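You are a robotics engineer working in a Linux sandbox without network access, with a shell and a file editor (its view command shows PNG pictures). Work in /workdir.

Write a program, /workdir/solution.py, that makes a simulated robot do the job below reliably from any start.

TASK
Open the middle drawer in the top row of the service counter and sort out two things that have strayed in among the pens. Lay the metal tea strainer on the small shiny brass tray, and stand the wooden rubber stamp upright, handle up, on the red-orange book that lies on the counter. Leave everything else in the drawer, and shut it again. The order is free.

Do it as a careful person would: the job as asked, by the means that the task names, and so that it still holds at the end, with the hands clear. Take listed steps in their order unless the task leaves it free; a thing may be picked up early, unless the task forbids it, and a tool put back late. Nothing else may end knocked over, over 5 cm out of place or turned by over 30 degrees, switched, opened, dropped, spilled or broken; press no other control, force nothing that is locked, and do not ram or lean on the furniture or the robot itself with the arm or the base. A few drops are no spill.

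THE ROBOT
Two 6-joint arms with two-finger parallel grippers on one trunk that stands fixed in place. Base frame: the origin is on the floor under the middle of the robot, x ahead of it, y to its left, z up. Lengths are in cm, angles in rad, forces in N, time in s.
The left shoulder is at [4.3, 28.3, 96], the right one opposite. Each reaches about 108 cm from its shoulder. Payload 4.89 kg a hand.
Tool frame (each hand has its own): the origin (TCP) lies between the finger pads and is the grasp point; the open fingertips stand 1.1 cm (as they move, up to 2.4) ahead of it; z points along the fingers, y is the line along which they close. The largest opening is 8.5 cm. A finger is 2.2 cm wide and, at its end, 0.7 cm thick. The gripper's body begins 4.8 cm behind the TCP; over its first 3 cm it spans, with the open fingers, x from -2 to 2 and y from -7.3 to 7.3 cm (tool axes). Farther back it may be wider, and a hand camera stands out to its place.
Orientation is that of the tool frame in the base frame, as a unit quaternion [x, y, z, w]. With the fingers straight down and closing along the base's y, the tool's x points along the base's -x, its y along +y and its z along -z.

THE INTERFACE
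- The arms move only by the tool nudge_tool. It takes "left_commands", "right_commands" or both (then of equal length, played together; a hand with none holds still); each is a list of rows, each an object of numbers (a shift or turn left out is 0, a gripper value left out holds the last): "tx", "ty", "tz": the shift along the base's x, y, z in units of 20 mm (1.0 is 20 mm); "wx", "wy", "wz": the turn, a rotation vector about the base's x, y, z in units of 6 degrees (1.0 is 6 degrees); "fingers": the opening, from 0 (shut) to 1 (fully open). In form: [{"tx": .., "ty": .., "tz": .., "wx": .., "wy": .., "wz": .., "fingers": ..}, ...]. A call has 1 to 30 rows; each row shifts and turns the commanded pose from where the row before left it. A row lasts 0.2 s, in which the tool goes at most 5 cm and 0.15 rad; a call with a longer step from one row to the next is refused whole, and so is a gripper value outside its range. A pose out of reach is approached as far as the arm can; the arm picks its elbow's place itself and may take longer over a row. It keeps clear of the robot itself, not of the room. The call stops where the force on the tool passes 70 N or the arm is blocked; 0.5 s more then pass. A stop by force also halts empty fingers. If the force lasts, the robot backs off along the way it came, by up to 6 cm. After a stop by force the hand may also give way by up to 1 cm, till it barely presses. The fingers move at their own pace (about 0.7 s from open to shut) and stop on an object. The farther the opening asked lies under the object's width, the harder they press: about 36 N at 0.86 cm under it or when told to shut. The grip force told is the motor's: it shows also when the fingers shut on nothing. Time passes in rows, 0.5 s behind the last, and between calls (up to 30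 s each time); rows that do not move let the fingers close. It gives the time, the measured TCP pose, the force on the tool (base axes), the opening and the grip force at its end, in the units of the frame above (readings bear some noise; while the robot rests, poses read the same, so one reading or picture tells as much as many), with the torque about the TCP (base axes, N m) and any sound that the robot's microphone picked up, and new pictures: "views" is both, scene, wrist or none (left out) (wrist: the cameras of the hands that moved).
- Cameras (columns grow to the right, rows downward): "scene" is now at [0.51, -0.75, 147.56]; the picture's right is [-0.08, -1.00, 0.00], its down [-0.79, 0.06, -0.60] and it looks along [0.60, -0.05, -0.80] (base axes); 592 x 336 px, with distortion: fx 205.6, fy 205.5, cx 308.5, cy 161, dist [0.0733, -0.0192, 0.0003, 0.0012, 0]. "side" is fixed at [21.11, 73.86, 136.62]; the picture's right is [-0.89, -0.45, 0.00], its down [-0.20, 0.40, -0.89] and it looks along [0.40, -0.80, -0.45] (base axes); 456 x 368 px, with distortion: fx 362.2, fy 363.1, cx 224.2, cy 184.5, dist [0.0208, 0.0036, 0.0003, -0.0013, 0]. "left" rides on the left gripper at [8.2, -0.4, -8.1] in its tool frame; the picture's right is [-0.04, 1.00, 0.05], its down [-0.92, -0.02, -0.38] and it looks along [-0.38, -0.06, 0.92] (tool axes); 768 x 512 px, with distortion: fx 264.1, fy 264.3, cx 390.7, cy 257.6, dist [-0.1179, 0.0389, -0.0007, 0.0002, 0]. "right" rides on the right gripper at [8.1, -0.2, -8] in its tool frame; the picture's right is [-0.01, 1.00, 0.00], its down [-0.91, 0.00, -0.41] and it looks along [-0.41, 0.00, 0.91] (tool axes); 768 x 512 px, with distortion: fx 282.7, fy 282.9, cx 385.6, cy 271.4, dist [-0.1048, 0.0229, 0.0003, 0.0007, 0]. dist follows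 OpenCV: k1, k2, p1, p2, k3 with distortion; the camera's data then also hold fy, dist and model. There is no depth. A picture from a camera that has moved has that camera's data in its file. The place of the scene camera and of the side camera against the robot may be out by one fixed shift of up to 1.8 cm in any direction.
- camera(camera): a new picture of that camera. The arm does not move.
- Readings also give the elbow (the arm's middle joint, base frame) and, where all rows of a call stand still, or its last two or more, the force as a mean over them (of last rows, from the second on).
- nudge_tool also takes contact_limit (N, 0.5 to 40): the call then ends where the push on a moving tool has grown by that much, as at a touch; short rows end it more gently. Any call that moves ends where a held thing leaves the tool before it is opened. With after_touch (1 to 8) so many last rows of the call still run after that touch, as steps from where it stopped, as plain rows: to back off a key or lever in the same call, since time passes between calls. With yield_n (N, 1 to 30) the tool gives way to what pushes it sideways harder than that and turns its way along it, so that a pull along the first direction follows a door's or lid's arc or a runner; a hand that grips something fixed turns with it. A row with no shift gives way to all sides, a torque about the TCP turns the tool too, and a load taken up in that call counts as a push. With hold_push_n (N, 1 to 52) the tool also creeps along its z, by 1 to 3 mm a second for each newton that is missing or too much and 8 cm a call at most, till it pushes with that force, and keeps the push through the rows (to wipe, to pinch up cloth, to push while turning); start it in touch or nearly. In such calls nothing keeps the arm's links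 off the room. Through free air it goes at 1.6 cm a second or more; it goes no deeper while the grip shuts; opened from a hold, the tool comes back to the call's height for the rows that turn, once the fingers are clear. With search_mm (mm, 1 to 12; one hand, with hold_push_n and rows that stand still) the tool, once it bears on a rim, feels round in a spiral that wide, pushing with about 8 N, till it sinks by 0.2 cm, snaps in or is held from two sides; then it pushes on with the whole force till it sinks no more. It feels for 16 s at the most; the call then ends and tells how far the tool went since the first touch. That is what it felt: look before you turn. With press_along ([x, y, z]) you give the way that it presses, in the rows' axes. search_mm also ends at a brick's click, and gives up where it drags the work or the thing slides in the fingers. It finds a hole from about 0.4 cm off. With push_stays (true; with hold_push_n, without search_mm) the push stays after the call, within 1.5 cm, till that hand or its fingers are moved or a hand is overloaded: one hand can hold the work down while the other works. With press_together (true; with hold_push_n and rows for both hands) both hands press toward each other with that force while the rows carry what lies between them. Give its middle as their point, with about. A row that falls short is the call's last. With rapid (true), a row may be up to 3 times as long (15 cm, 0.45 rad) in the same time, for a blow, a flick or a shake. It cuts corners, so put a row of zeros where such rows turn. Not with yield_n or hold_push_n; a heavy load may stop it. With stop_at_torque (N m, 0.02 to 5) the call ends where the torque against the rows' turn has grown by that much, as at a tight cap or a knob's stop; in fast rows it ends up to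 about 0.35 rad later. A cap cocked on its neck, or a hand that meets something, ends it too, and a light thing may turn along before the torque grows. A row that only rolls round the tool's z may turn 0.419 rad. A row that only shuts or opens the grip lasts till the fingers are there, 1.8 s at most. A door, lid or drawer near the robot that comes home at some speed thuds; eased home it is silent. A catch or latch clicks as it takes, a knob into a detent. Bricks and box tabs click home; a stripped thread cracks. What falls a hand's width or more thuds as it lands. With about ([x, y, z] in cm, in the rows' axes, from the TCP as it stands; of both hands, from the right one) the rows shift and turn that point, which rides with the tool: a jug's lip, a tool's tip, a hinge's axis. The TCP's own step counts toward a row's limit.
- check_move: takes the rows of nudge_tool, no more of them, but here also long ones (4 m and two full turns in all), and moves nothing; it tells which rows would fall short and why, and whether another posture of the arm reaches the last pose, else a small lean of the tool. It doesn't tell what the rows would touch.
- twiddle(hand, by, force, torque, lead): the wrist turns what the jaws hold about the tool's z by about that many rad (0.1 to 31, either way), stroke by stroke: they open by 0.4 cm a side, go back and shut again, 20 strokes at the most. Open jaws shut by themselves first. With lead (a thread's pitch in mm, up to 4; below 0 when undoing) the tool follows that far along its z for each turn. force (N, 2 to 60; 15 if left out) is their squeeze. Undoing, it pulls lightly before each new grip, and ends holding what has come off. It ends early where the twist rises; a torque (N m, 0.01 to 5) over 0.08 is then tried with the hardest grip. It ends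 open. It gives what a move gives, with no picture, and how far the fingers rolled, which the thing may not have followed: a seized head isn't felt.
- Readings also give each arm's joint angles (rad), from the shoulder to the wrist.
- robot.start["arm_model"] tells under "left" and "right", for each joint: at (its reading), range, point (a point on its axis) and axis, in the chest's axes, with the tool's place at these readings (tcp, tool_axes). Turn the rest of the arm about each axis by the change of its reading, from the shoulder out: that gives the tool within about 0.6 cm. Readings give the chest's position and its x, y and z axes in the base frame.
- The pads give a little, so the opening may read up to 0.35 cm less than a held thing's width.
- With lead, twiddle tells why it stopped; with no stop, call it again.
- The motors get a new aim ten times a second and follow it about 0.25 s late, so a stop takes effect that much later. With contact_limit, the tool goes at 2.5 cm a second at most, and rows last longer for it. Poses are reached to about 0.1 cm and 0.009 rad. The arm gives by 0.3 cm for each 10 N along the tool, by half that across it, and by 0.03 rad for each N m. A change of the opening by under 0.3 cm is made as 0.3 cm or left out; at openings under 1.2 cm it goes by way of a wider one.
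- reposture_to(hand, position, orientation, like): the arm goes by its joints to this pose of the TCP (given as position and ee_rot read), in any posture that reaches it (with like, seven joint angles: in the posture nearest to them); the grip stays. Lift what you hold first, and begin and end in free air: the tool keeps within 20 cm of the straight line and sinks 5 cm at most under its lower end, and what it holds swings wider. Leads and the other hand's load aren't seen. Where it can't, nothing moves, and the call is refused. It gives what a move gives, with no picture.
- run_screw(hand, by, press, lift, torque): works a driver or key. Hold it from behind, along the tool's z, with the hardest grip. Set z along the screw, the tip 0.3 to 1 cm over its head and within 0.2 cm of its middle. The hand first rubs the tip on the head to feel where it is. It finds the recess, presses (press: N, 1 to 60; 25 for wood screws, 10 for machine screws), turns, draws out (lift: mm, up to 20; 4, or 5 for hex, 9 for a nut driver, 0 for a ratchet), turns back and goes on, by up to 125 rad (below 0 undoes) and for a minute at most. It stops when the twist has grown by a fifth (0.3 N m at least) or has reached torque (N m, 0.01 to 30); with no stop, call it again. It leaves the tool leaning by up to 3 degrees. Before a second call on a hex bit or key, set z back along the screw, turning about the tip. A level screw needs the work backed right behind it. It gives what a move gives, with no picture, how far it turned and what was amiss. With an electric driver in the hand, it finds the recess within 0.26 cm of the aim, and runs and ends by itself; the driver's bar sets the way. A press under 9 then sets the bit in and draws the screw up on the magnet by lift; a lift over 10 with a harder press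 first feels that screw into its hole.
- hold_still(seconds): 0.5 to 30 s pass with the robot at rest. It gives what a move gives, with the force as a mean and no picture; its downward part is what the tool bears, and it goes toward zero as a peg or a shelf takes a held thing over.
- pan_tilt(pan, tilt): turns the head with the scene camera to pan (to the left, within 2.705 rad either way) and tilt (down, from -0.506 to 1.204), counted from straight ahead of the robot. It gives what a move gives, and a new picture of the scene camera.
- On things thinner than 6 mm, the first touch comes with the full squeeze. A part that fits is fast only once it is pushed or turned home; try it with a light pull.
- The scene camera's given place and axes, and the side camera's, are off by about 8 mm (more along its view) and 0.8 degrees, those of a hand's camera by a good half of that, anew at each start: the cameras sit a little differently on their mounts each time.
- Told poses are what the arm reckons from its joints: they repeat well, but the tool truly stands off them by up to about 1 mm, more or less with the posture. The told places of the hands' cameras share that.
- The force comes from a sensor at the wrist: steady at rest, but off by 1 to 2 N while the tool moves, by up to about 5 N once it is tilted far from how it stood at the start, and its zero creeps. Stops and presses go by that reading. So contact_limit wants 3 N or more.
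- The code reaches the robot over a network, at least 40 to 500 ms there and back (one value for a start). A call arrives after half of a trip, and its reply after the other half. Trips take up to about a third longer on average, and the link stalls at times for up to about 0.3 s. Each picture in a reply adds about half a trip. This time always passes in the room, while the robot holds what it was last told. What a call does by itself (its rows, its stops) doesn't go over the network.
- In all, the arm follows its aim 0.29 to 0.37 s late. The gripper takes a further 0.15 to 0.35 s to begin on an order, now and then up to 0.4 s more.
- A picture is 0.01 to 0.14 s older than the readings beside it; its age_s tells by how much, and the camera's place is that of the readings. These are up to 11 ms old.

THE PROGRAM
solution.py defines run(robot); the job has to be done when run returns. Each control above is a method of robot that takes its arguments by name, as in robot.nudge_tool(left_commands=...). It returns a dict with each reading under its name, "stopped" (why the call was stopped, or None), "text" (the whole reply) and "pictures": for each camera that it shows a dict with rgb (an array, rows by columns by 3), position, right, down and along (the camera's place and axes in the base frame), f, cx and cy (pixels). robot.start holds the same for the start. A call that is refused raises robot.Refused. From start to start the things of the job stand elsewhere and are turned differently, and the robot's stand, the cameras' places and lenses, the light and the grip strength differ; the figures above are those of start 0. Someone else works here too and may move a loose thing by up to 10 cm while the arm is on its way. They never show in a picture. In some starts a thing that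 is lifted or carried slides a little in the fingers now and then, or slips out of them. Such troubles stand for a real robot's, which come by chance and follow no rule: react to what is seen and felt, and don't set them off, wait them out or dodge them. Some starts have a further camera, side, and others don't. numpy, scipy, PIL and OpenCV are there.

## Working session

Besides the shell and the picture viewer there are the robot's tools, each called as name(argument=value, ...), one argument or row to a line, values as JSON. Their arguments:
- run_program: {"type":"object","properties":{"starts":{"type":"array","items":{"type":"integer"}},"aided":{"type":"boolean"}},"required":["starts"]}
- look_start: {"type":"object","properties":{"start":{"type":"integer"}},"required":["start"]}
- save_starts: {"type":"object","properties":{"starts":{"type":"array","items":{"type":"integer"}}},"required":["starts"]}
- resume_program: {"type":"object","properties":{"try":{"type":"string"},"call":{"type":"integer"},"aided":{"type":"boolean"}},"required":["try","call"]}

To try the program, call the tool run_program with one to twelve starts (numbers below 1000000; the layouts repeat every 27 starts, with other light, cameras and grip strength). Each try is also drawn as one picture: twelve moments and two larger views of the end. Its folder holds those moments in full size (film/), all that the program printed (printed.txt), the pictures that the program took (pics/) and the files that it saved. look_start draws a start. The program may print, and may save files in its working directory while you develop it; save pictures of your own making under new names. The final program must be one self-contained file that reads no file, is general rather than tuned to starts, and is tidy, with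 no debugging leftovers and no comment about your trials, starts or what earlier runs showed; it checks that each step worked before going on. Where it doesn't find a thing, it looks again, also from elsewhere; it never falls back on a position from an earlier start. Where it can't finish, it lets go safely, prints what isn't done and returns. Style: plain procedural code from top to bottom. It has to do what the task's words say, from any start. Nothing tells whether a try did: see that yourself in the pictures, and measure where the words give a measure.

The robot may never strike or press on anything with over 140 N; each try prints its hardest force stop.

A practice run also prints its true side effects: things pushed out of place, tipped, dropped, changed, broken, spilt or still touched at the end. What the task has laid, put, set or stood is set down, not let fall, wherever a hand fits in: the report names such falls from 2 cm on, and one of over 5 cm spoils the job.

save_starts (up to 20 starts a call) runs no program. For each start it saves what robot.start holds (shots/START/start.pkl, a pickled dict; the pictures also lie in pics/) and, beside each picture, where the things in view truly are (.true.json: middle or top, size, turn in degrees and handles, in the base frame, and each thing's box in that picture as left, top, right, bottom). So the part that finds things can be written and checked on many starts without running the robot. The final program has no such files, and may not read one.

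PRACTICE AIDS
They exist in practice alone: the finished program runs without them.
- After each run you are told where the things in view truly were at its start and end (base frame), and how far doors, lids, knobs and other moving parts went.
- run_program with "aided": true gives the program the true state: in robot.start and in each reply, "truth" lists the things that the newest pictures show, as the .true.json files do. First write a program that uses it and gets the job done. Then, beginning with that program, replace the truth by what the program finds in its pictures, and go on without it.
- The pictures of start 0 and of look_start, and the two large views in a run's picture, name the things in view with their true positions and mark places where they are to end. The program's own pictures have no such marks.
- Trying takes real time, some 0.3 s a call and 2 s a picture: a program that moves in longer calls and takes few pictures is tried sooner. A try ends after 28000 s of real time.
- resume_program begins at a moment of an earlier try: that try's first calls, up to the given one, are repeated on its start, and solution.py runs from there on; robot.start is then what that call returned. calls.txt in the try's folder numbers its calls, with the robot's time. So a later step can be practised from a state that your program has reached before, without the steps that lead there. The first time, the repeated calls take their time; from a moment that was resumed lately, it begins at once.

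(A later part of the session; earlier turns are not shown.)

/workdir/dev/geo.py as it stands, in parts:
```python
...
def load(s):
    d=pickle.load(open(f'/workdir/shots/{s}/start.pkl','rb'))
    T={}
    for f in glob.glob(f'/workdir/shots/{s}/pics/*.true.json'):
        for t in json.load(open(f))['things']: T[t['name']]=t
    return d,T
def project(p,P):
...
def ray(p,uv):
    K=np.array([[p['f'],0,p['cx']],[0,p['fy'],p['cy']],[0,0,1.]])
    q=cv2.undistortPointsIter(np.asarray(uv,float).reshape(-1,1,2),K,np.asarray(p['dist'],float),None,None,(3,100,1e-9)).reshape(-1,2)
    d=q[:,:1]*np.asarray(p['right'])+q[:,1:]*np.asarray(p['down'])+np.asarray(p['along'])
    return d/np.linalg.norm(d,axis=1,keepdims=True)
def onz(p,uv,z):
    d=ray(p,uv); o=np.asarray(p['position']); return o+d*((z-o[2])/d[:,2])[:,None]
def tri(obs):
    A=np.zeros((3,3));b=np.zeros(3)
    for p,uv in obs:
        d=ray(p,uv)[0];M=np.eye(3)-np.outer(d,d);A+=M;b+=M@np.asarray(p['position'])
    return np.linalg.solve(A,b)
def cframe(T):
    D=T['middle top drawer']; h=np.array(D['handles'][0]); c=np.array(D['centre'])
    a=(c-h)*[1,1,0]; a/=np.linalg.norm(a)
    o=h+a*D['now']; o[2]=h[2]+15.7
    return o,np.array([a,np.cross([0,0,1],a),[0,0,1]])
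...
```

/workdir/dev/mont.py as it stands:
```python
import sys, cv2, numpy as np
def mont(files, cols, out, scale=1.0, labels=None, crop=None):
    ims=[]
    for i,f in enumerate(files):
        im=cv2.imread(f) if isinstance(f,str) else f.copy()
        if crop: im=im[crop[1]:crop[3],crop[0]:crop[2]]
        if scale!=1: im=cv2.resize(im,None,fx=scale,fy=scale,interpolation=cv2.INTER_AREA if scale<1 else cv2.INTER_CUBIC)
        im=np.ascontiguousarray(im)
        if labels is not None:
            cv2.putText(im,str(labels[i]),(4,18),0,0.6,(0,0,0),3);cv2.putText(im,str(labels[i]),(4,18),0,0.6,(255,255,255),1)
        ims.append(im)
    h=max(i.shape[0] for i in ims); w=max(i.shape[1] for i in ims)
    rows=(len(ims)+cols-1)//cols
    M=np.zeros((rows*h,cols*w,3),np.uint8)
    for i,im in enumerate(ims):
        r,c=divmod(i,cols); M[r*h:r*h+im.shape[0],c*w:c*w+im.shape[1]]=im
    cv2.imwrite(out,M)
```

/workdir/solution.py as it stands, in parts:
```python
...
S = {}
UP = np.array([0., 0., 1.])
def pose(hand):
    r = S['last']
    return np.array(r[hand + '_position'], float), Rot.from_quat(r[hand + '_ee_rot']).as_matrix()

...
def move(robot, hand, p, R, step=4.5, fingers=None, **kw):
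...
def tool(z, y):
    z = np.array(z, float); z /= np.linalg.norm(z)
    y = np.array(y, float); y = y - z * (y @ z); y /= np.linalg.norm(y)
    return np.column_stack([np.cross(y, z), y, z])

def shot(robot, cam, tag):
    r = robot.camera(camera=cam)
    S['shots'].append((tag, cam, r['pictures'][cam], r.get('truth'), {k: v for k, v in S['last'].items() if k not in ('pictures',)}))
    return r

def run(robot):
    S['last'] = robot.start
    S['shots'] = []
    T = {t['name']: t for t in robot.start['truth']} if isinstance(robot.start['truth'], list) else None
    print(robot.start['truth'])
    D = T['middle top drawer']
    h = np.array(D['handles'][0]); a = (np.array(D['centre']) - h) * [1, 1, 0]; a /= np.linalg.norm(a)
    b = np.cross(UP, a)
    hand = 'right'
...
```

View /workdir/dev/m0.png

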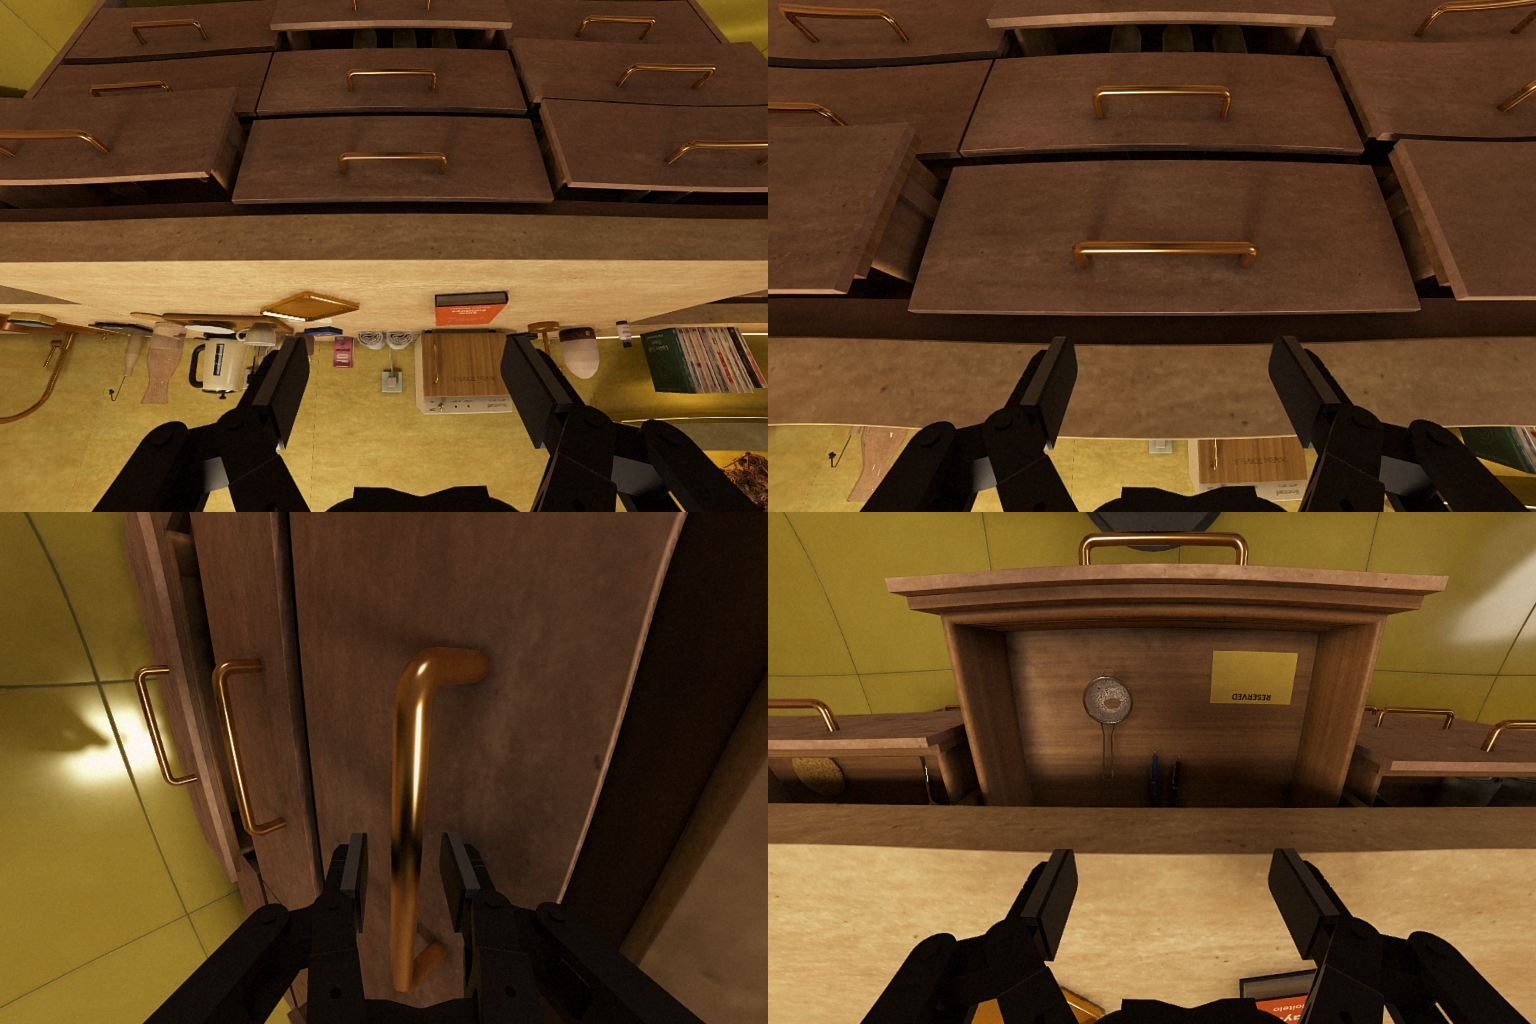

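```bash
cd /workdir; cat > dev/t1.py <<'E'
import sys; sys.path.insert(0,'dev')
from geo import *
np.set_printoptions(precision=2,suppress=True)
sh=pickle.load(open('runs/003_start0/shots.pkl','rb'))
print([(s[0],s[1]) for s in sh])
P=[s[2] for s in sh]
d,T=load(0); o,A=cframe(T)
L=lambda p:A@(p-o)
h0,h1,h3,i0,i1=P[0],P[1],P[3],P[7],P[8]
print('front top corners',L(tri([(h0,(233,203)),(h1,(907-768,311))])),L(tri([(h0,(553,202)),(h1,(1420-768,310))])))
print('front bot corners',L(tri([(h0,(254,119)),(h1,(951-768,167))])),L(tri([(h0,(532,119)),(h1,(1373-768,166))])))
print('post foot',L(tri([(h0,(342,168)),(h1,(1081-768,262)),(h3,(475,664-512))])), L(tri([(h0,(443,168)),(h1,(1247-768,262)),(h3,(475,664-512))])))
def onx(p,uv,x):
    d=ray(p,uv)[0]; q=np.array(p['position']); t=(x-L(q)[0])/(A@d)[0]; return L(q+t*d)
def line(p1,u1,p2,u2):
    a=L(np.array(p1['position']))[[0,2]];b=L(np.array(p2['position']))[[0,2]]
    d1=(A@ray(p1,u1)[0])[[0,2]];d2=(A@ray(p2,u2)[0])[[0,2]]
    t=np.linalg.solve(np.c_[d1,-d2],b-a); return a+t[0]*d1
print('slab top',line(h0,(384,259),h1,(384,438)),line(h0,(384,259),i0,(384,855-512)))
print('slab bot',line(h0,(384,214),h1,(384,343)),line(h0,(384,214),i0,(384,807-512)))
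z=lambda p,uv,zz:L(onz(p,[uv],o[2]+zz)[0])+[22.29,0,0]
for zz in (-6,-7,-8,-9): print('front top',zz,z(i0,(886-768,578-512),zz),z(i0,(1447-768,577-512),zz),z(i0,(384,564-512),zz),z(i0,(384,578-512),zz))
for zz in (-8,-10,-12,-14,-16): print('wall',zz,z(i0,(943-768,617-512),zz),z(i0,(1385-768,617-512),zz),z(i0,(955-768,625-512),zz),z(i0,(384,615-512),zz))
print('floor',z(i0,(1006-768,632-512),-26.6),z(i0,(1318-768,632-512),-26.6),z(i0,(1030-768,803-512),-26.6),z(i0,(1296-768,803-512),-26.6))
print('handle',z(i0,(1084-768,545-512),-15.7),z(i0,(1243-768,545-512),-15.7))
im=cv2.imread('runs/003_start0/pics/028_right.png')
im=(255*(im/255.)**0.55).astype(np.uint8)
cv2.imwrite('dev/m0.png',cv2.resize(im[:380],None,fx=2,fy=2,interpolation=cv2.INTER_CUBIC))
E
python3 dev/t1.py
```

```text
[('h0', 'right'), ('h1', 'right'), ('h2', 'right'), ('h3', 'right'), ('h3', 'side'), ('open', 'scene'), ('open', 'side'), ('in', 'right'), ('in', 'right'), ('open', 'scene')]
front top corners [  4.6  -25.37 -10.86] [  4.84  27.23 -10.89]
front bot corners [  3.04 -24.35 -28.01] [  4.51  27.51 -29.43]
post foot [-17.09   1.18  -3.34] [  1.8    8.27 -14.62]
slab top [ 4.15 -0.35] [ 3.6  -0.12]
slab bot [ 4.93 -8.28] [ 3.26 -7.22]
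front top -6 [  5.37 -20.47  -6.  ] [ 5.35 21.88 -6.  ] [ 5.34 -0.26 -6.  ] [ 6.24 -0.26 -6.  ]
front top -7 [  5.09 -21.34  -7.  ] [ 5.08 22.81 -7.  ] [ 5.07 -0.27 -7.  ] [ 6.   -0.27 -7.  ]
front top -8 [  4.82 -22.21  -8.  ] [ 4.81 23.74 -8.  ] [ 4.79 -0.28 -8.  ] [ 5.77 -0.28 -8.  ]
front top -9 [  4.55 -23.08  -9.  ] [ 4.53 24.66 -9.  ] [ 4.52 -0.29 -9.  ] [ 5.53 -0.29 -9.  ]
wall -8 [  7.92 -17.98  -8.  ] [ 7.88 19.35 -8.  ] [  8.6  -17.03  -8.  ] [ 8.44 -0.28 -8.  ]
wall -10 [  7.62 -19.39 -10.  ] [  7.57  20.87 -10.  ] [  8.35 -18.37 -10.  ] [  8.18  -0.3  -10.  ]
wall -12 [  7.31 -20.79 -12.  ] [  7.26  22.38 -12.  ] [  8.1 -19.7 -12. ] [  7.91  -0.32 -12.  ]
wall -14 [  7.01 -22.2  -14.  ] [  6.96  23.9  -14.  ] [  7.85 -21.03 -14.  ] [  7.65  -0.34 -14.  ]
wall -16 [  6.7 -23.6 -16. ] [  6.65  25.41 -16.  ] [  7.59 -22.36 -16.  ] [  7.39  -0.37 -16.  ]
floor [  7.63 -21.69 -26.6 ] [  7.57  23.57 -26.6 ] [ 35.62 -22.65 -26.6 ] [ 35.51  25.55 -26.6 ]
handle [  0.87  -7.11 -15.7 ] [  0.85   8.66 -15.7 ]
```

View /workdir/dev/m0.png

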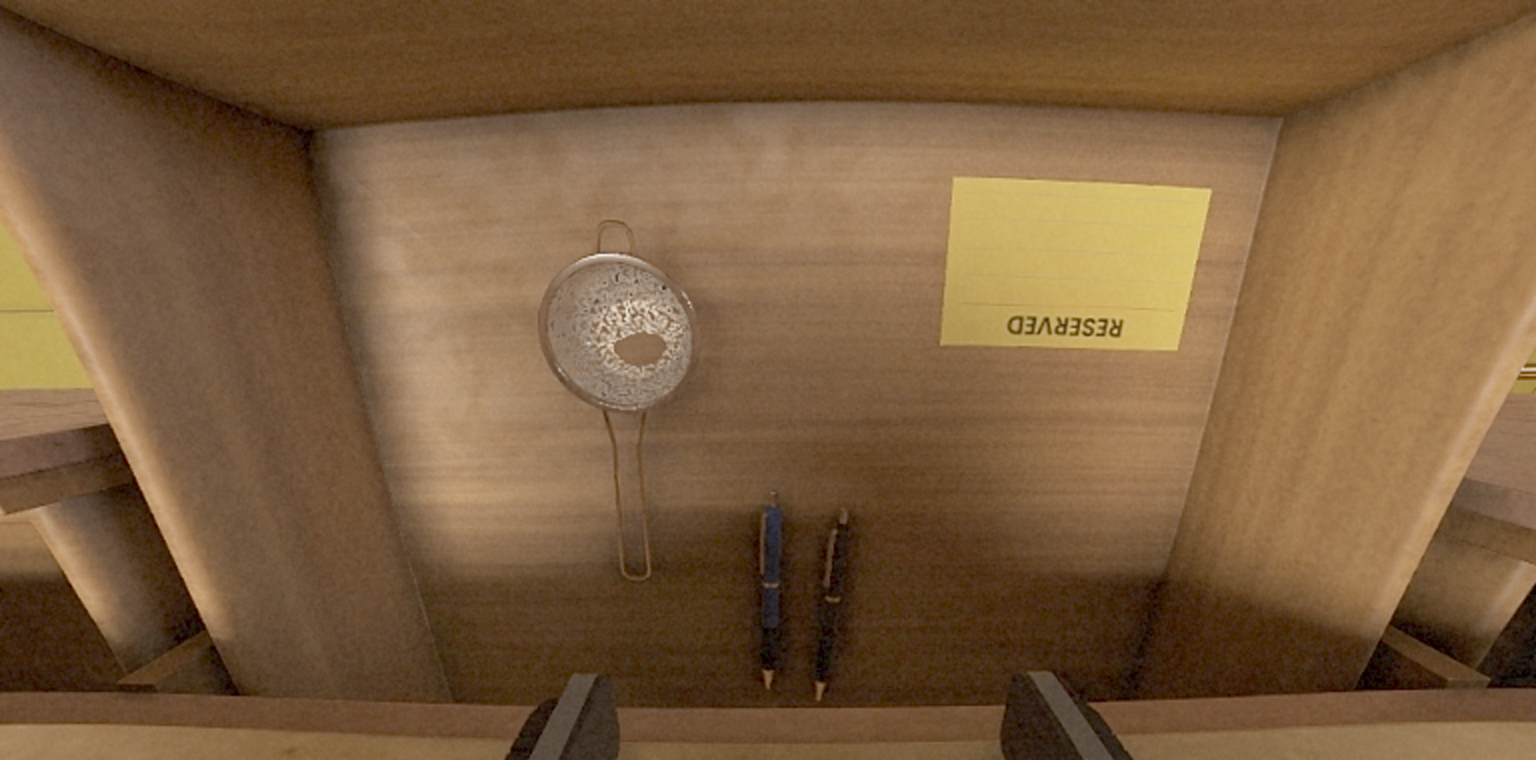

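```bash
cd /workdir; python3 - <<'E'
src=open('solution.py').read()
head=src[:src.index('def run(robot):')]
open('dev/exp_head.py','w').write(head)
open('solution.py','w').write(head+'''
def lean(a, deg):
    t = np.radians(deg)
    return a * np.sin(t) - UP * np.cos(t)

def run(robot):
    S['last'] = robot.start
    S['shots'] = [('start', c, p, robot.start['truth'], {k: v for k, v in robot.start.items() if k != 'pictures'}) for c, p in robot.start['pictures'].items()]
    T = {t['name']: t for t in robot.start['truth']}
    D = T['middle top drawer']
    h = np.array(D['handles'][0]); a = (np.array(D['centre']) - h) * [1, 1, 0]; a /= np.linalg.norm(a)
    b = np.cross(UP, a)
    hand = 'right' if h[1] < 5 else 'left'
    other = 'left' if hand == 'right' else 'right'
    sg = 1 if hand == 'right' else -1
    move(robot, other, [40, sg * 50, 115], tool(-UP, [0, 1, 0]))
    z = lean(a, 38)
    R = tool(z, a * sg)
    move(robot, hand, h - z * 22 + UP * 15, R)
    move(robot, hand, h - z * 8, R, fingers=0.4)
    move(robot, hand, h - z * 0.8, R, step=1, contact_limit=8)
    S['last'] = robot.nudge_tool(**{hand + '_commands': [{'fingers': 0}]})
    h0 = h + a * D['now']
    move(robot, hand, h0 - a * 12 - z * 0.8, R, step=1)
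    z = lean(a, 16)
    R = tool(z, a * sg)
    move(robot, hand, h0 - a * 20 - z * 0.8, R, step=1)
    r = move(robot, hand, h0 - a * 39.5 - z * 0.8, R, step=1)
    print([l for l in r['text'].split('\\n') if 'reach' in l or 'torque' in l])
    S['last'] = robot.nudge_tool(**{hand + '_commands': [{'fingers': 0.25}]})
    p, _ = pose(hand)
    move(robot, hand, p + UP * 4 - a * 0.5, R, step=1)
    move(robot, hand, p + UP * 25 + a * 8, R)
    R = tool(-UP, b)
    c = p + a * 26; c[2] = h[2] + 19
    for y in (0, -11, 11):
        move(robot, hand, c + b * y, R, fingers=1)
        r = shot(robot, hand, 'in')
    for yaw, t in ((-50, 10), (50, 10), (0, 30)):
        Z = Rot.from_euler('z', yaw, degrees=True).as_matrix()
        move(robot, hand, c - a * 4 + UP * 3, Z @ tool(lean(a, t), b))
        r = shot(robot, hand, 'cal')
    T = {t['name']: t for s in S['shots'][4:] for t in s[3]}
    for name in ('rubber stamp', 'tea strainer'):
        if name in T:
            q = np.array(T[name]['centre']) - h0
            x, y = min(q @ a, -5), np.clip(q @ b, -14, 14)
            move(robot, hand, h0 + a * x + b * y + UP * 19, R)
            move(robot, hand, h0 + a * x + b * y + UP * 5, R, contact_limit=10)
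            shot(robot, hand, name)
            move(robot, hand, h0 + a * x + b * y + UP * 19, R)
    pickle.dump(S['shots'], open('shots.pkl', 'wb'))
    print(' ' * 2500)
''')
E
```

```text
(no output)
```

run_program(
  starts=[0,19,8,10],
  aided=true,
)

```text
start 0: the program ran to its end; ended at 63 s after 31 calls; force stops 0; side effects: none; picture: runs/004_start0/film.png
truly, at the start (base frame, cm): middle top drawer middle [90.3, 0.8, 61.7], slid to 0.0 (shut 0.0, open 40.0); book middle [97.3, 17.7, 85.8], turned -81.0 degrees; brass tray top [97.1, -18.6, 85.0], turned -47.0 degrees
truly, at the end (base frame, cm): middle top drawer middle [50.7, 1.2, 61.7], slid to 39.63 (shut 0.0, open 40.0); rubber stamp middle [68.8, 19.4, 61.9], turned -135.0 degrees; book middle [97.3, 17.7, 85.8], turned -81.0 degrees; tea strainer middle [49.4, -6.8, 60.4], turned 174.0 degrees; brass tray top [97.1, -18.6, 85.0], turned -47.0 degrees; pen middle [59.8, -0.1, 58.5], turned -3.0 degrees; pen middle [60.8, 3.5, 58.5], turned -6.0 degrees; paper slip middle [41.9, 15.3, 58.0], its own corners [[38.2, 21.7, 58.0], [38.1, 9.0, 58.0], [45.7, 8.9, 58.0], [45.8, 21.6, 58.0]], 100% lying open
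truly, parts that move: middle top drawer slides from 0 (shut) to 400 (open) mm: 0 at the start, 0 to 396.3 on the way, 396.3 at the end; cover of slow sundays turns from 0 (shut) to 178 (open) degrees: -0 at the start, -0 to -0 on the way, -0 at the end; middle second drawer slides from 0 (shut) to 400 (open) mm: 0 at the start, 0 to 0 on the way, 0 at the end

start 19: the program ran to its end; ended at 66 s after 31 calls; force stops 0; side effects: none; picture: runs/004_start19/film.png
truly, at the start (base frame, cm): middle top drawer middle [74.0, -10.3, 62.2], slid to 4.67 (shut 0.0, open 40.0); rubber stamp middle [64.2, -13.0, 62.3], turned 37.0 degrees; book middle [89.8, 9.7, 86.2], turned -100.0 degrees; tea strainer middle [79.9, -23.0, 60.8], turned 59.0 degrees; brass tray top [78.9, -44.5, 85.4], turned 105.0 degrees; cover of slow sundays middle [89.8, 9.5, 87.5], turned to -0.0 degrees (shut 0.0, open 178.0); brass tray middle [78.9, -44.5, 85.7], turned 105.0 degrees
truly, at the end (base frame, cm): middle top drawer middle [47.7, -7.2, 62.2], slid to 31.17 (shut 0.0, open 40.0); rubber stamp middle [37.9, -10.0, 62.3], turned 37.0 degrees; book middle [89.8, 9.7, 86.2], turned -100.0 degrees; tea strainer middle [53.7, -20.0, 60.8], turned 59.0 degrees; brass tray top [78.9, -44.5, 85.4], turned 105.0 degrees; pen middle [42.0, -5.0, 59.0], turned -7.0 degrees; pen middle [42.4, -1.6, 59.0], turned -7.0 degrees; brass tray middle [78.9, -44.5, 85.7], turned 105.0 degrees; teaspoon middle [63.0, -42.7, 59.1], turned -7.0 degrees; paper slip middle [40.5, 7.7, 58.5], its own corners [[37.5, 14.5, 58.5], [36.0, 1.8, 58.5], [43.5, 1.0, 58.5], [45.0, 13.6, 58.5]], 100% lying open; teaspoon middle [62.5, -47.2, 59.1], turned -7.0 degrees
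truly, parts that move: middle top drawer slides from 0 (shut) to 400 (open) mm: 46.7 at the start, 46.7 to 314.9 on the way, 311.7 at the end; cover of slow sundays turns from 0 (shut) to 178 (open) degrees: -0 at the start, -0 to -0 on the way, -0 at the end; middle second drawer slides from 0 (shut) to 400 (open) mm: 0 at the start, 0 to 0 on the way, 0 at the end

start 8: the program ran to its end; ended at 62 s after 31 calls; force stops 0; side effects: none; picture: runs/004_start8/film.png
truly, at the start (base frame, cm): middle top drawer middle [93.0, -42.1, 61.3], slid to 5.95 (shut 0.0, open 40.0); book middle [108.2, -22.3, 85.3], turned -96.0 degrees; brass tray top [96.2, -79.8, 84.6], turned 152.0 degrees
truly, at the end (base frame, cm): middle top drawer middle [63.5, -41.9, 61.3], slid to 35.43 (shut 0.0, open 40.0); rubber stamp middle [81.5, -36.0, 61.5], turned 131.0 degrees; book middle [108.2, -22.3, 85.3], turned -96.0 degrees; tea strainer middle [83.8, -60.7, 60.0], turned 158.0 degrees; brass tray top [96.2, -79.8, 84.6], turned 152.0 degrees; pen middle [69.6, -43.4, 58.1], turned 0.0 degrees; pen middle [69.6, -39.9, 58.1], turned 0.0 degrees; brass tray middle [96.2, -79.8, 84.9], turned 152.0 degrees; paper slip middle [54.7, -27.8, 57.6], its own corners [[51.0, -21.4, 57.6], [50.9, -34.1, 57.6], [58.5, -34.2, 57.6], [58.6, -21.5, 57.6]], 100% lying open
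truly, parts that move: middle top drawer slides from 0 (shut) to 400 (open) mm: 59.5 at the start, 59.5 to 356.4 on the way, 354.3 at the end; middle second drawer slides from 0 (shut) to 400 (open) mm: 0 at the start, 0 to 0 on the way, 0 at the end; cover of slow sundays turns from 0 (shut) to 178 (open) degrees: -0 at the start, -0 to -0 on the way, -0 at the end

start 10: the program ran to its end; ended at 60 s after 31 calls; force stops 0; side effects: none; picture: runs/004_start10/film.png
truly, at the start (base frame, cm): middle top drawer middle [84.7, -10.5, 62.5], slid to 3.33 (shut 0.0, open 40.0); rubber stamp middle [78.9, -13.3, 62.7], turned -56.0 degrees; book middle [104.0, -3.5, 86.5], turned -117.0 degrees; brass tray top [65.9, -38.7, 85.8], turned -106.0 degrees; brass tray middle [65.9, -38.7, 86.1], turned -106.0 degrees
truly, at the end (base frame, cm): middle top drawer middle [69.7, 1.9, 62.5], slid to 22.83 (shut 0.0, open 40.0); rubber stamp middle [63.9, -0.8, 62.7], turned -56.0 degrees; book middle [104.0, -3.5, 86.5], turned -117.0 degrees; tea strainer middle [74.8, -18.2, 61.1], turned -113.0 degrees; brass tray top [65.9, -38.7, 85.8], turned -106.0 degrees; pen middle [69.4, 0.2, 59.3], turned -40.0 degrees; pen middle [71.6, 2.9, 59.3], turned -40.0 degrees; brass tray middle [65.9, -38.7, 86.1], turned -106.0 degrees; paper slip middle [71.8, 18.4, 58.8], its own corners [[72.9, 25.7, 58.8], [64.8, 15.9, 58.8], [70.7, 11.0, 58.8], [78.8, 20.8, 58.8]], 100% lying open
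truly, parts that move: middle top drawer slides from 0 (shut) to 400 (open) mm: 33.3 at the start, 33.3 to 228.3 on the way, 228.3 at the end; middle second drawer slides from 0 (shut) to 400 (open) mm: 59 at the start, 59 to 59 on the way, 59 at the end; cover of slow sundays turns from 0 (shut) to 178 (open) degrees: -0 at the start, -0 to -0 on the way, -0 at the end
```

```bash
cd /workdir; for s in 19 8 10; do echo == $s; cut -c1-250 runs/004_start$s/printed.txt | sed -n 4,9p; done; python3 -c "
import sys; sys.path.insert(0,'dev')
from mont import mont
from geo import *
ims=[]
for s in (0,19,8):
    sh=pickle.load(open(f'runs/004_start{s}/shots.pkl','rb'))
    ims+=[sh[4][2]['rgb'][:400,:,::-1],sh[10][2]['rgb'][:400,:,::-1]]
mont(ims,2,'dev/m0.png')
"
```

```text
== 19
move right [50.71 -7.54 69.93] err [ 0.01 -0.1  -0.  ] 0.003 None [0.4, 1.0, -0.9] 3.4 0.0 [0.588, 0.883, 0.0, 2.169, 3.588, 1.981, 2.161] 12.6
move right [43.43 -6.68 69.93] err [ 0.03 -0.14  0.05] 0.005 None [2.7, -3.6, 4.0] 1.16 56.7 [0.707, 0.866, 0.0, 2.276, 3.629, 2.042, 2.272] 16.8
move right [35.76 -5.77 70.07] err [-0.01 -0.14  0.02] 0.021 None [3.8, -7.9, 4.7] 1.16 57.0 [0.71, 0.644, 0.0, 2.34, 3.182, 1.796, 2.375] 19.3
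move right [16.39 -3.48 70.07] err [ 8.04 -1.12 -0.01] 0.009 None [3.1, -11.6, 9.2] 1.16 56.6 [0.929, 0.6, 0.0, 2.44, 3.175, 1.812, 2.601] 22.7
['left_torque: [0.06, 0.01, 0.01]', 'right_torque: [-0.6, 0.03, 0.29]', "right hand out of reach, approached as far as the arm can: row 12 (row 12: the arm would meet the robot's body; short by 0.4 cm and 0.0 rad)"]
move right [23.92 -4.54 74.06] err [ 0.45  0.21 -3.6 ] 0.025 None [0.4, 0.2, -1.0] 2.12 0.1 [0.922, 0.59, 0.0, 2.447, 3.183, 1.791, 2.606] 26.4
== 8
move right [ 69.51 -41.9   69.13] err [-0.07 -0.    0.03] 0.005 None [-0.7, 1.8, -0.1] 3.4 0.0 [-0.276, 0.935, 0.0, 2.091, 3.672, 1.408, 1.354] 12.3
move right [ 63.46 -41.84  69.13] err [ 0.03 -0.03  0.18] 0.005 None [0.1, 1.6, 7.6] 1.15 19.6 [-0.314, 0.923, 0.0, 2.255, 3.817, 1.384, 1.323] 15.8
move right [ 55.73 -41.78  69.27] err [ 0.04 -0.01  0.06] 0.019 None [-0.3, -0.1, 8.8] 1.15 19.6 [-0.302, 0.691, 0.0, 2.346, 3.318, 1.504, 1.285] 18.1
move right [ 36.23 -41.61  69.27] err [ 4.02 -0.1   0.01] 0.003 None [-0.4, -3.2, 9.3] 1.15 19.9 [-0.494, 0.785, 0.0, 2.766, 3.801, 1.443, 1.1] 22.5
['left_torque: [0.02, -0.13, -0.01]', 'right_torque: [-0.42, -0.16, 0.51]', "right hand out of reach, approached as far as the arm can: row 17 (row 17: the arm would meet the robot's body; short by 1.0 cm and 0.0 rad)"]
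move right [ 39.74 -41.71  73.28] err [ 0.25  0.15 -2.83] 0.014 None [-0.4, 0.6, -0.5] 2.16 0.1 [-0.501, 0.712, 0.0, 2.782, 3.732, 1.435, 1.101] 25.9
== 10
move right [66.62  4.41 70.33] err [-0.02  0.03 -0.06] 0.001 None [-1.4, 0.0, 0.6] 3.43 0.0 [0.67, 1.059, 0.0, 1.347, 2.571, 2.218, 2.875] 12.4
move right [59.93  9.93 70.33] err [ 0.08 -0.03 -0.02] 0.003 None [-0.2, 1.3, 2.0] 1.15 91.6 [0.784, 1.045, 0.0, 1.346, 2.466, 2.231, 3.018] 16.8
move right [53.97 14.85 70.47] err [ 0.08  0.02 -0.13] 0.031 None [2.0, -0.1, 0.5] 1.15 91.7 [0.789, 0.97, 0.0, 1.353, 2.344, 1.88, 3.044] 19.2
move right [38.93 27.26 70.47] err [ 12.93 -10.63  -0.13] 0.012 None [4.0, 2.5, -2.3] 1.15 91.4 [0.813, 0.967, 0.0, 1.353, 2.337, 1.841, 3.065] 20.7
['left_torque: [-0.02, 0.01, 0.0]', 'right_torque: [0.43, -0.38, 0.17]', 'right hand out of reach, approached as far as the arm can: row 4 (row 4: joint 6 at its end (1 is at the shoulder); short by 1.2 cm and 0.017 rad)']
move right [51.48 16.95 74.35] err [ 0.05 -0.15  0.16] 0.015 None [-0.6, -0.5, -0.4] 2.06 0.8 [0.82, 0.897, 0.0, 1.365, 2.29, 1.845, 3.063] 24.4
```

View /workdir/dev/m0.png

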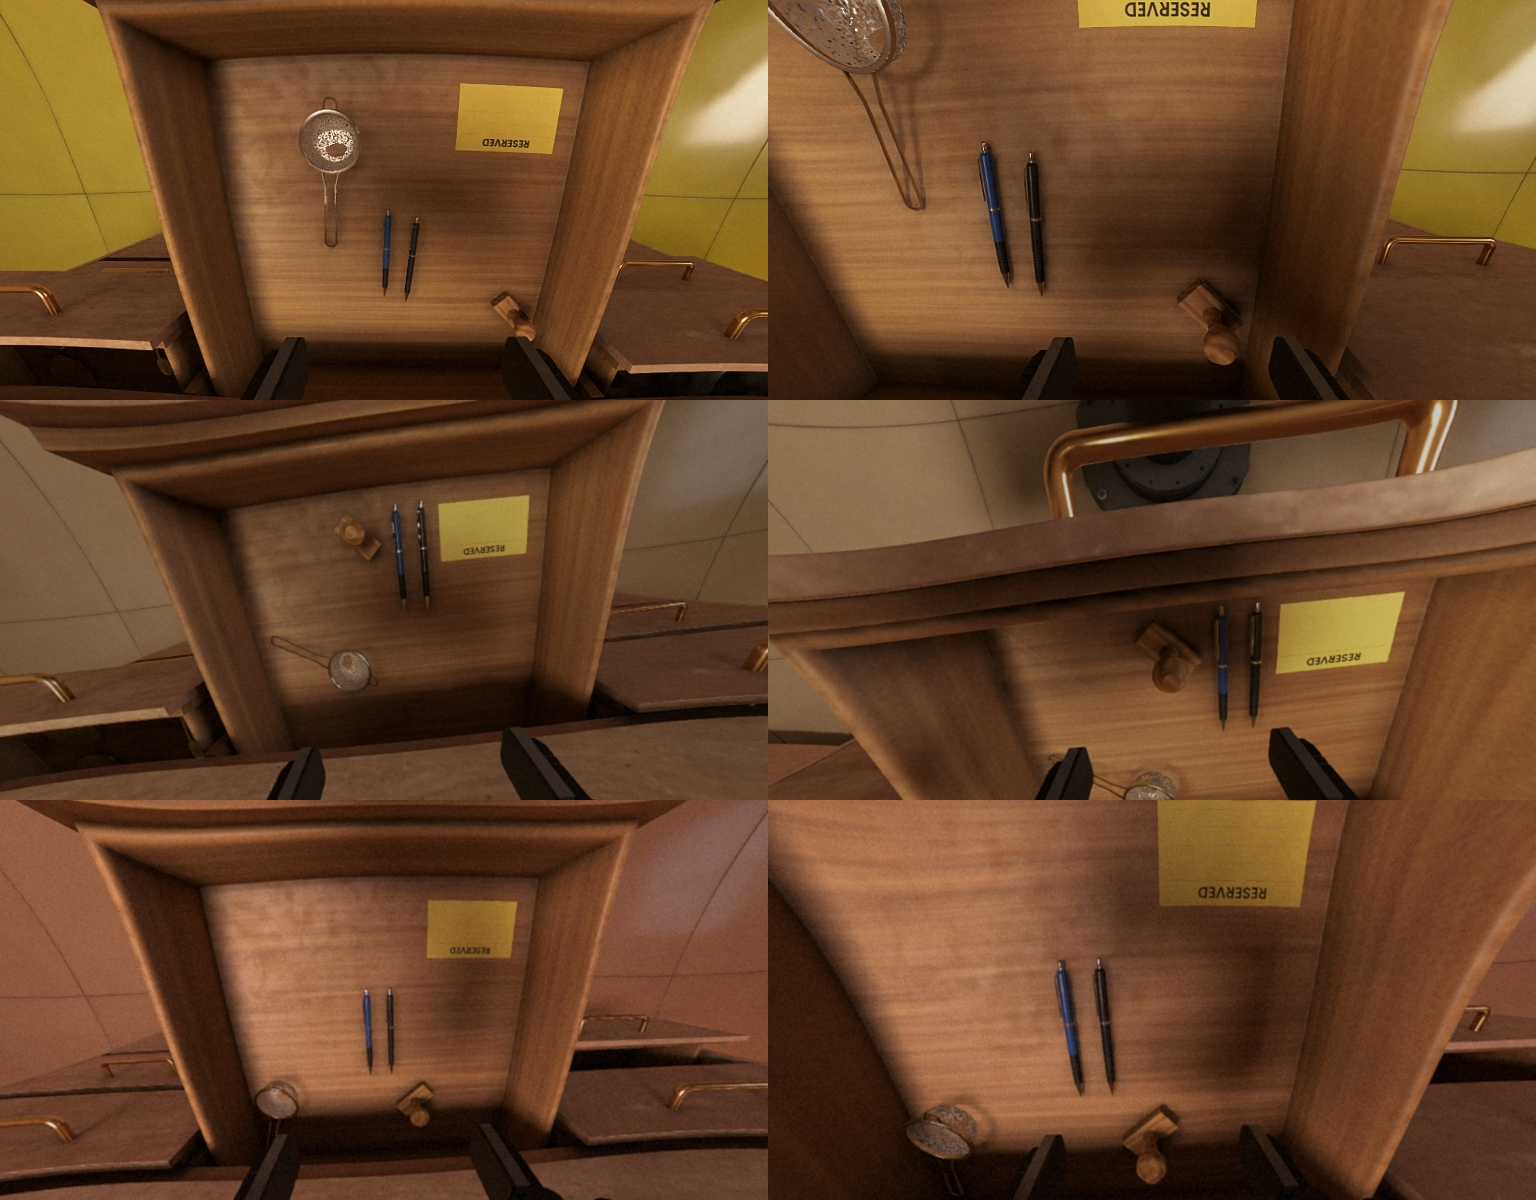

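```bash
cd /workdir; cat > dev/ba.py <<'E'
import sys,time; sys.path.insert(0,'/workdir/dev')
from geo import *
from scipy.spatial.transform import Rotation as Rot
from scipy.optimize import least_squares
np.set_printoptions(precision=2,suppress=True,linewidth=200)
def axes(p): return np.array([p['right'],p['down'],p['along']]).T
def fixed(p,x):
    C=axes(p); q=dict(p); q['position']=np.asarray(p['position'])+C@x[:3]
    C=C@Rot.from_rotvec(np.radians(x[3:6])).as_matrix(); q['right'],q['down'],q['along']=C.T
    return q
def calib(P,verbose=True):
    sift=cv2.SIFT_create(1500,contrastThreshold=0.01)
    F=[]
    for p in P:
        g=cv2.cvtColor(p['rgb'],cv2.COLOR_RGB2GRAY)
        m=cv2.erode((cv2.GaussianBlur(g,(0,0),2)>28).astype(np.uint8),np.ones((9,9)))
        m[:320]=1
        g=cv2.createCLAHE(2.0,(6,4)).apply(g)
        k,d=sift.detectAndCompute(g,m)
        uv=np.array([x.pt for x in k])-0.25
        F.append((ray(p,uv)@axes(p),d))
    M=[]
    for i in range(len(P)):
        for j in range(i):
            if np.linalg.norm(np.array(P[i]['position'])-P[j]['position'])<3: continue
            ms=cv2.BFMatcher().knnMatch(F[i][1],F[j][1],k=2)
            ms=[a for a,b in ms if a.distance<0.75*b.distance]
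            if len(ms)>5: M.append((i,j,F[i][0][[m.queryIdx for m in ms]],F[j][0][[m.trainIdx for m in ms]]))
    def res(x):
        Q=[fixed(p,x) for p in P]; out=[]
        for i,j,a,b in M:
            a=a@axes(Q[i]).T;b=b@axes(Q[j]).T;t=Q[i]['position']-Q[j]['position']
            na=np.cross(t,a);nb=np.cross(t,b)
            out.append((na*b).sum(1)/np.sqrt((na**2).sum(1)+(nb**2).sum(1))*280)
        return np.concatenate(out)
    keep=np.abs(res(np.zeros(6)))<8
    r=least_squares(lambda x:np.r_[res(x)[keep],x*1.0],np.zeros(6),loss='cauchy',f_scale=1.0)
    r=least_squares(lambda x:np.r_[res(x)[keep],x*0.5],r.x,loss='cauchy',f_scale=0.4)
    if verbose: print(keep.sum(),len(keep),'before',np.median(abs(res(np.zeros(6))[keep])).round(2),'after',np.median(abs(res(r.x)[keep])).round(2),r.x)
    return r.x
if __name__=='__main__':
  for s in (0,19,8,10):
    sh=pickle.load(open(f'runs/004_start{s}/shots.pkl','rb'))
    P=[x[2] for x in sh if x[1]=='right']
    t=time.time();calib(P);print(time.time()-t)
    calib(P[1:7]);calib([P[i] for i in (1,4,5,6)]);calib([P[i] for i in (2,3,4,5)])
E
python3 dev/ba.py
```

```text
1002 1649 before 1.64 after 0.27 [-0.53  0.13 -0.42  0.29 -0.29  0.04]
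1.2966570854187012
768 1080 before 1.86 after 0.26 [-0.49  0.14 -0.39  0.31 -0.33  0.01]
313 452 before 2.18 after 0.26 [-0.39  0.13 -0.41  0.31 -0.43 -0.08]
278 397 before 2.41 after 0.36 [-0.16  0.16 -0.52  0.3  -0.76  0.04]
796 1613 before 0.7 after 0.4 [ 0.11 -0.11  0.4  -0.1  -0.1   0.39]
1.2540009021759033
624 1005 before 0.7 after 0.37 [ 0.12 -0.12  0.42 -0.11 -0.11  0.39]
244 389 before 0.69 after 0.34 [-0.04 -0.04  0.23 -0.08  0.1   0.52]
224 384 before 0.93 after 0.34 [ 0.14 -0.35  0.52 -0.16 -0.16  0.33]
897 1513 before 1.1 after 0.43 [-0.26 -0.35 -0.46  0.1  -0.14 -0.19]
1.2881648540496826
600 922 before 1.2 after 0.42 [-0.16 -0.36 -0.44  0.04 -0.31 -0.15]
221 364 before 1.53 after 0.38 [-0.14 -0.4  -0.36 -0.02 -0.38 -0.1 ]
236 369 before 1.64 after 0.37 [-0.16 -0.33 -0.37  0.13 -0.32 -0.18]
549 1305 before 0.96 after 0.35 [ 0.04 -0.13 -0.45 -0.65  0.02  0.59]
1.1867554187774658
348 651 before 1.05 after 0.34 [-0.1  -0.17 -0.5  -0.75  0.2   0.69]
110 209 before 0.99 after 0.35 [ 0.04 -0.05 -0.65 -0.64  0.    0.62]
133 268 before 1.46 after 0.28 [ 0.04 -0.09 -0.27 -0.58  0.03  0.58]
```

```bash
cd /workdir; cat > dev/t2.py <<'E'
from ba import *
from mont import mont
ims=[]
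for s in (0,19,8,10):
    sh=pickle.load(open(f'runs/004_start{s}/shots.pkl','rb'))
    X=[x for x in sh if x[1]=='right']
    x=calib([x[2] for x in X])
    p=X[0][2]; r=X[0][4]
    R=Rot.from_quat(r['right_ee_rot']).as_matrix(); t=np.array(r['right_position']); w=r['right_width']/2
    for sg in (-1,1):
        V=np.array([[1.1,w+.7,1.1],[1.1,w,1.1],[-1.1,w,1.1],[-1.1,w,-2.65],[1.1,w,-2.65],[1.1,w,1.1]])*[1,sg,1]
        uv0=project(p,V@R.T+t); uv=project(fixed(p,x),V@R.T+t)
        c=uv.mean(0).astype(int)-[55,65]
        im=p['rgb'][c[1]:c[1]+140,c[0]:c[0]+110,::-1]
        im=cv2.resize((255*(im/255.)**0.6).astype(np.uint8),None,fx=4,fy=4,interpolation=cv2.INTER_CUBIC)
        for u,col in ((uv,(0,255,0)),):
            for q in u: cv2.circle(im,tuple(((q-c+.5)*4-.5).round().astype(int)),2,col,-1)
        ims.append(im)
mont(ims,4,'dev/m0.png')
E
PYTHONPATH=dev python3 dev/t2.py
```

```text
Traceback (most recent call last):
  File "/workdir/dev/t2.py", line 1, in <module>
    from ba import *
  File "/workdir/dev/ba.py", line 2, in <module>
    from geo import *
  File "/workdir/dev/geo.py", line 2, in <module>
    import numpy as np, cv2
ModuleNotFoundError: No module named 'cv2'
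```

View /workdir/dev/m0.png

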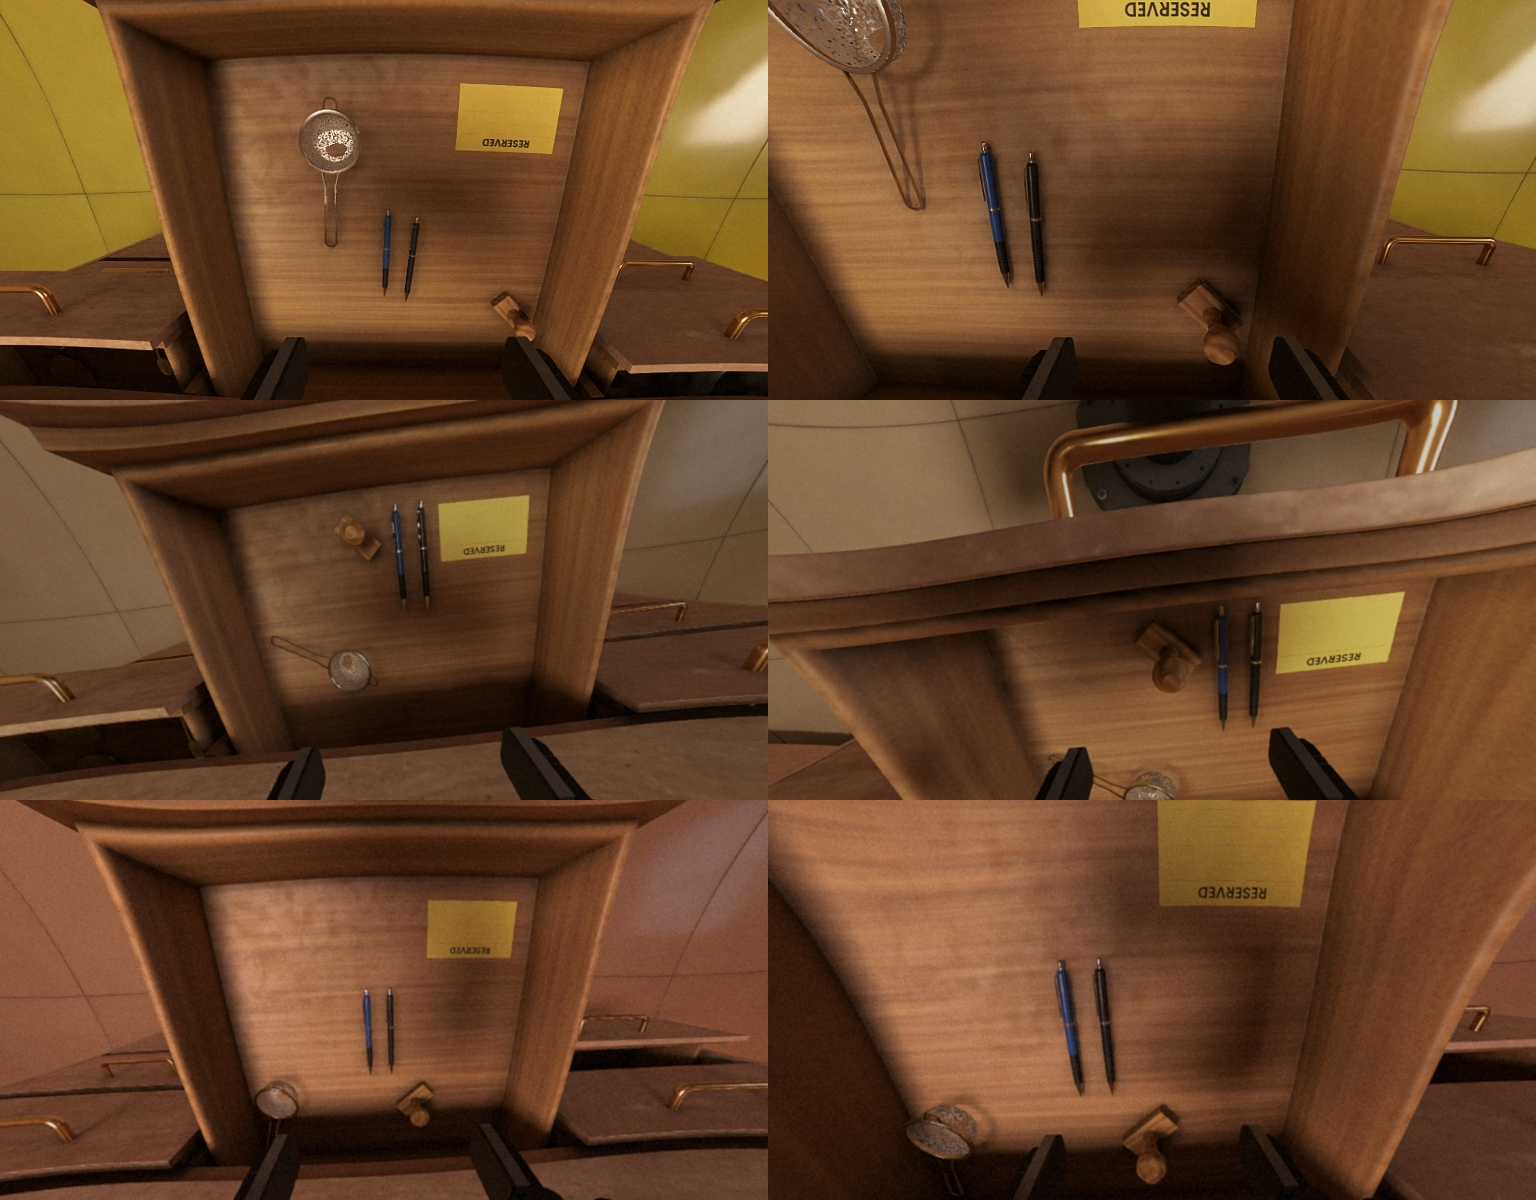

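```bash
cd /workdir; python3 dev/t2.py
```

```text
1002 1649 before 1.64 after 0.27 [-0.53  0.13 -0.42  0.29 -0.29  0.04]
796 1613 before 0.7 after 0.4 [ 0.11 -0.11  0.4  -0.1  -0.1   0.39]
897 1513 before 1.1 after 0.43 [-0.26 -0.35 -0.46  0.1  -0.14 -0.19]
549 1305 before 0.96 after 0.35 [ 0.04 -0.13 -0.45 -0.65  0.02  0.59]
```

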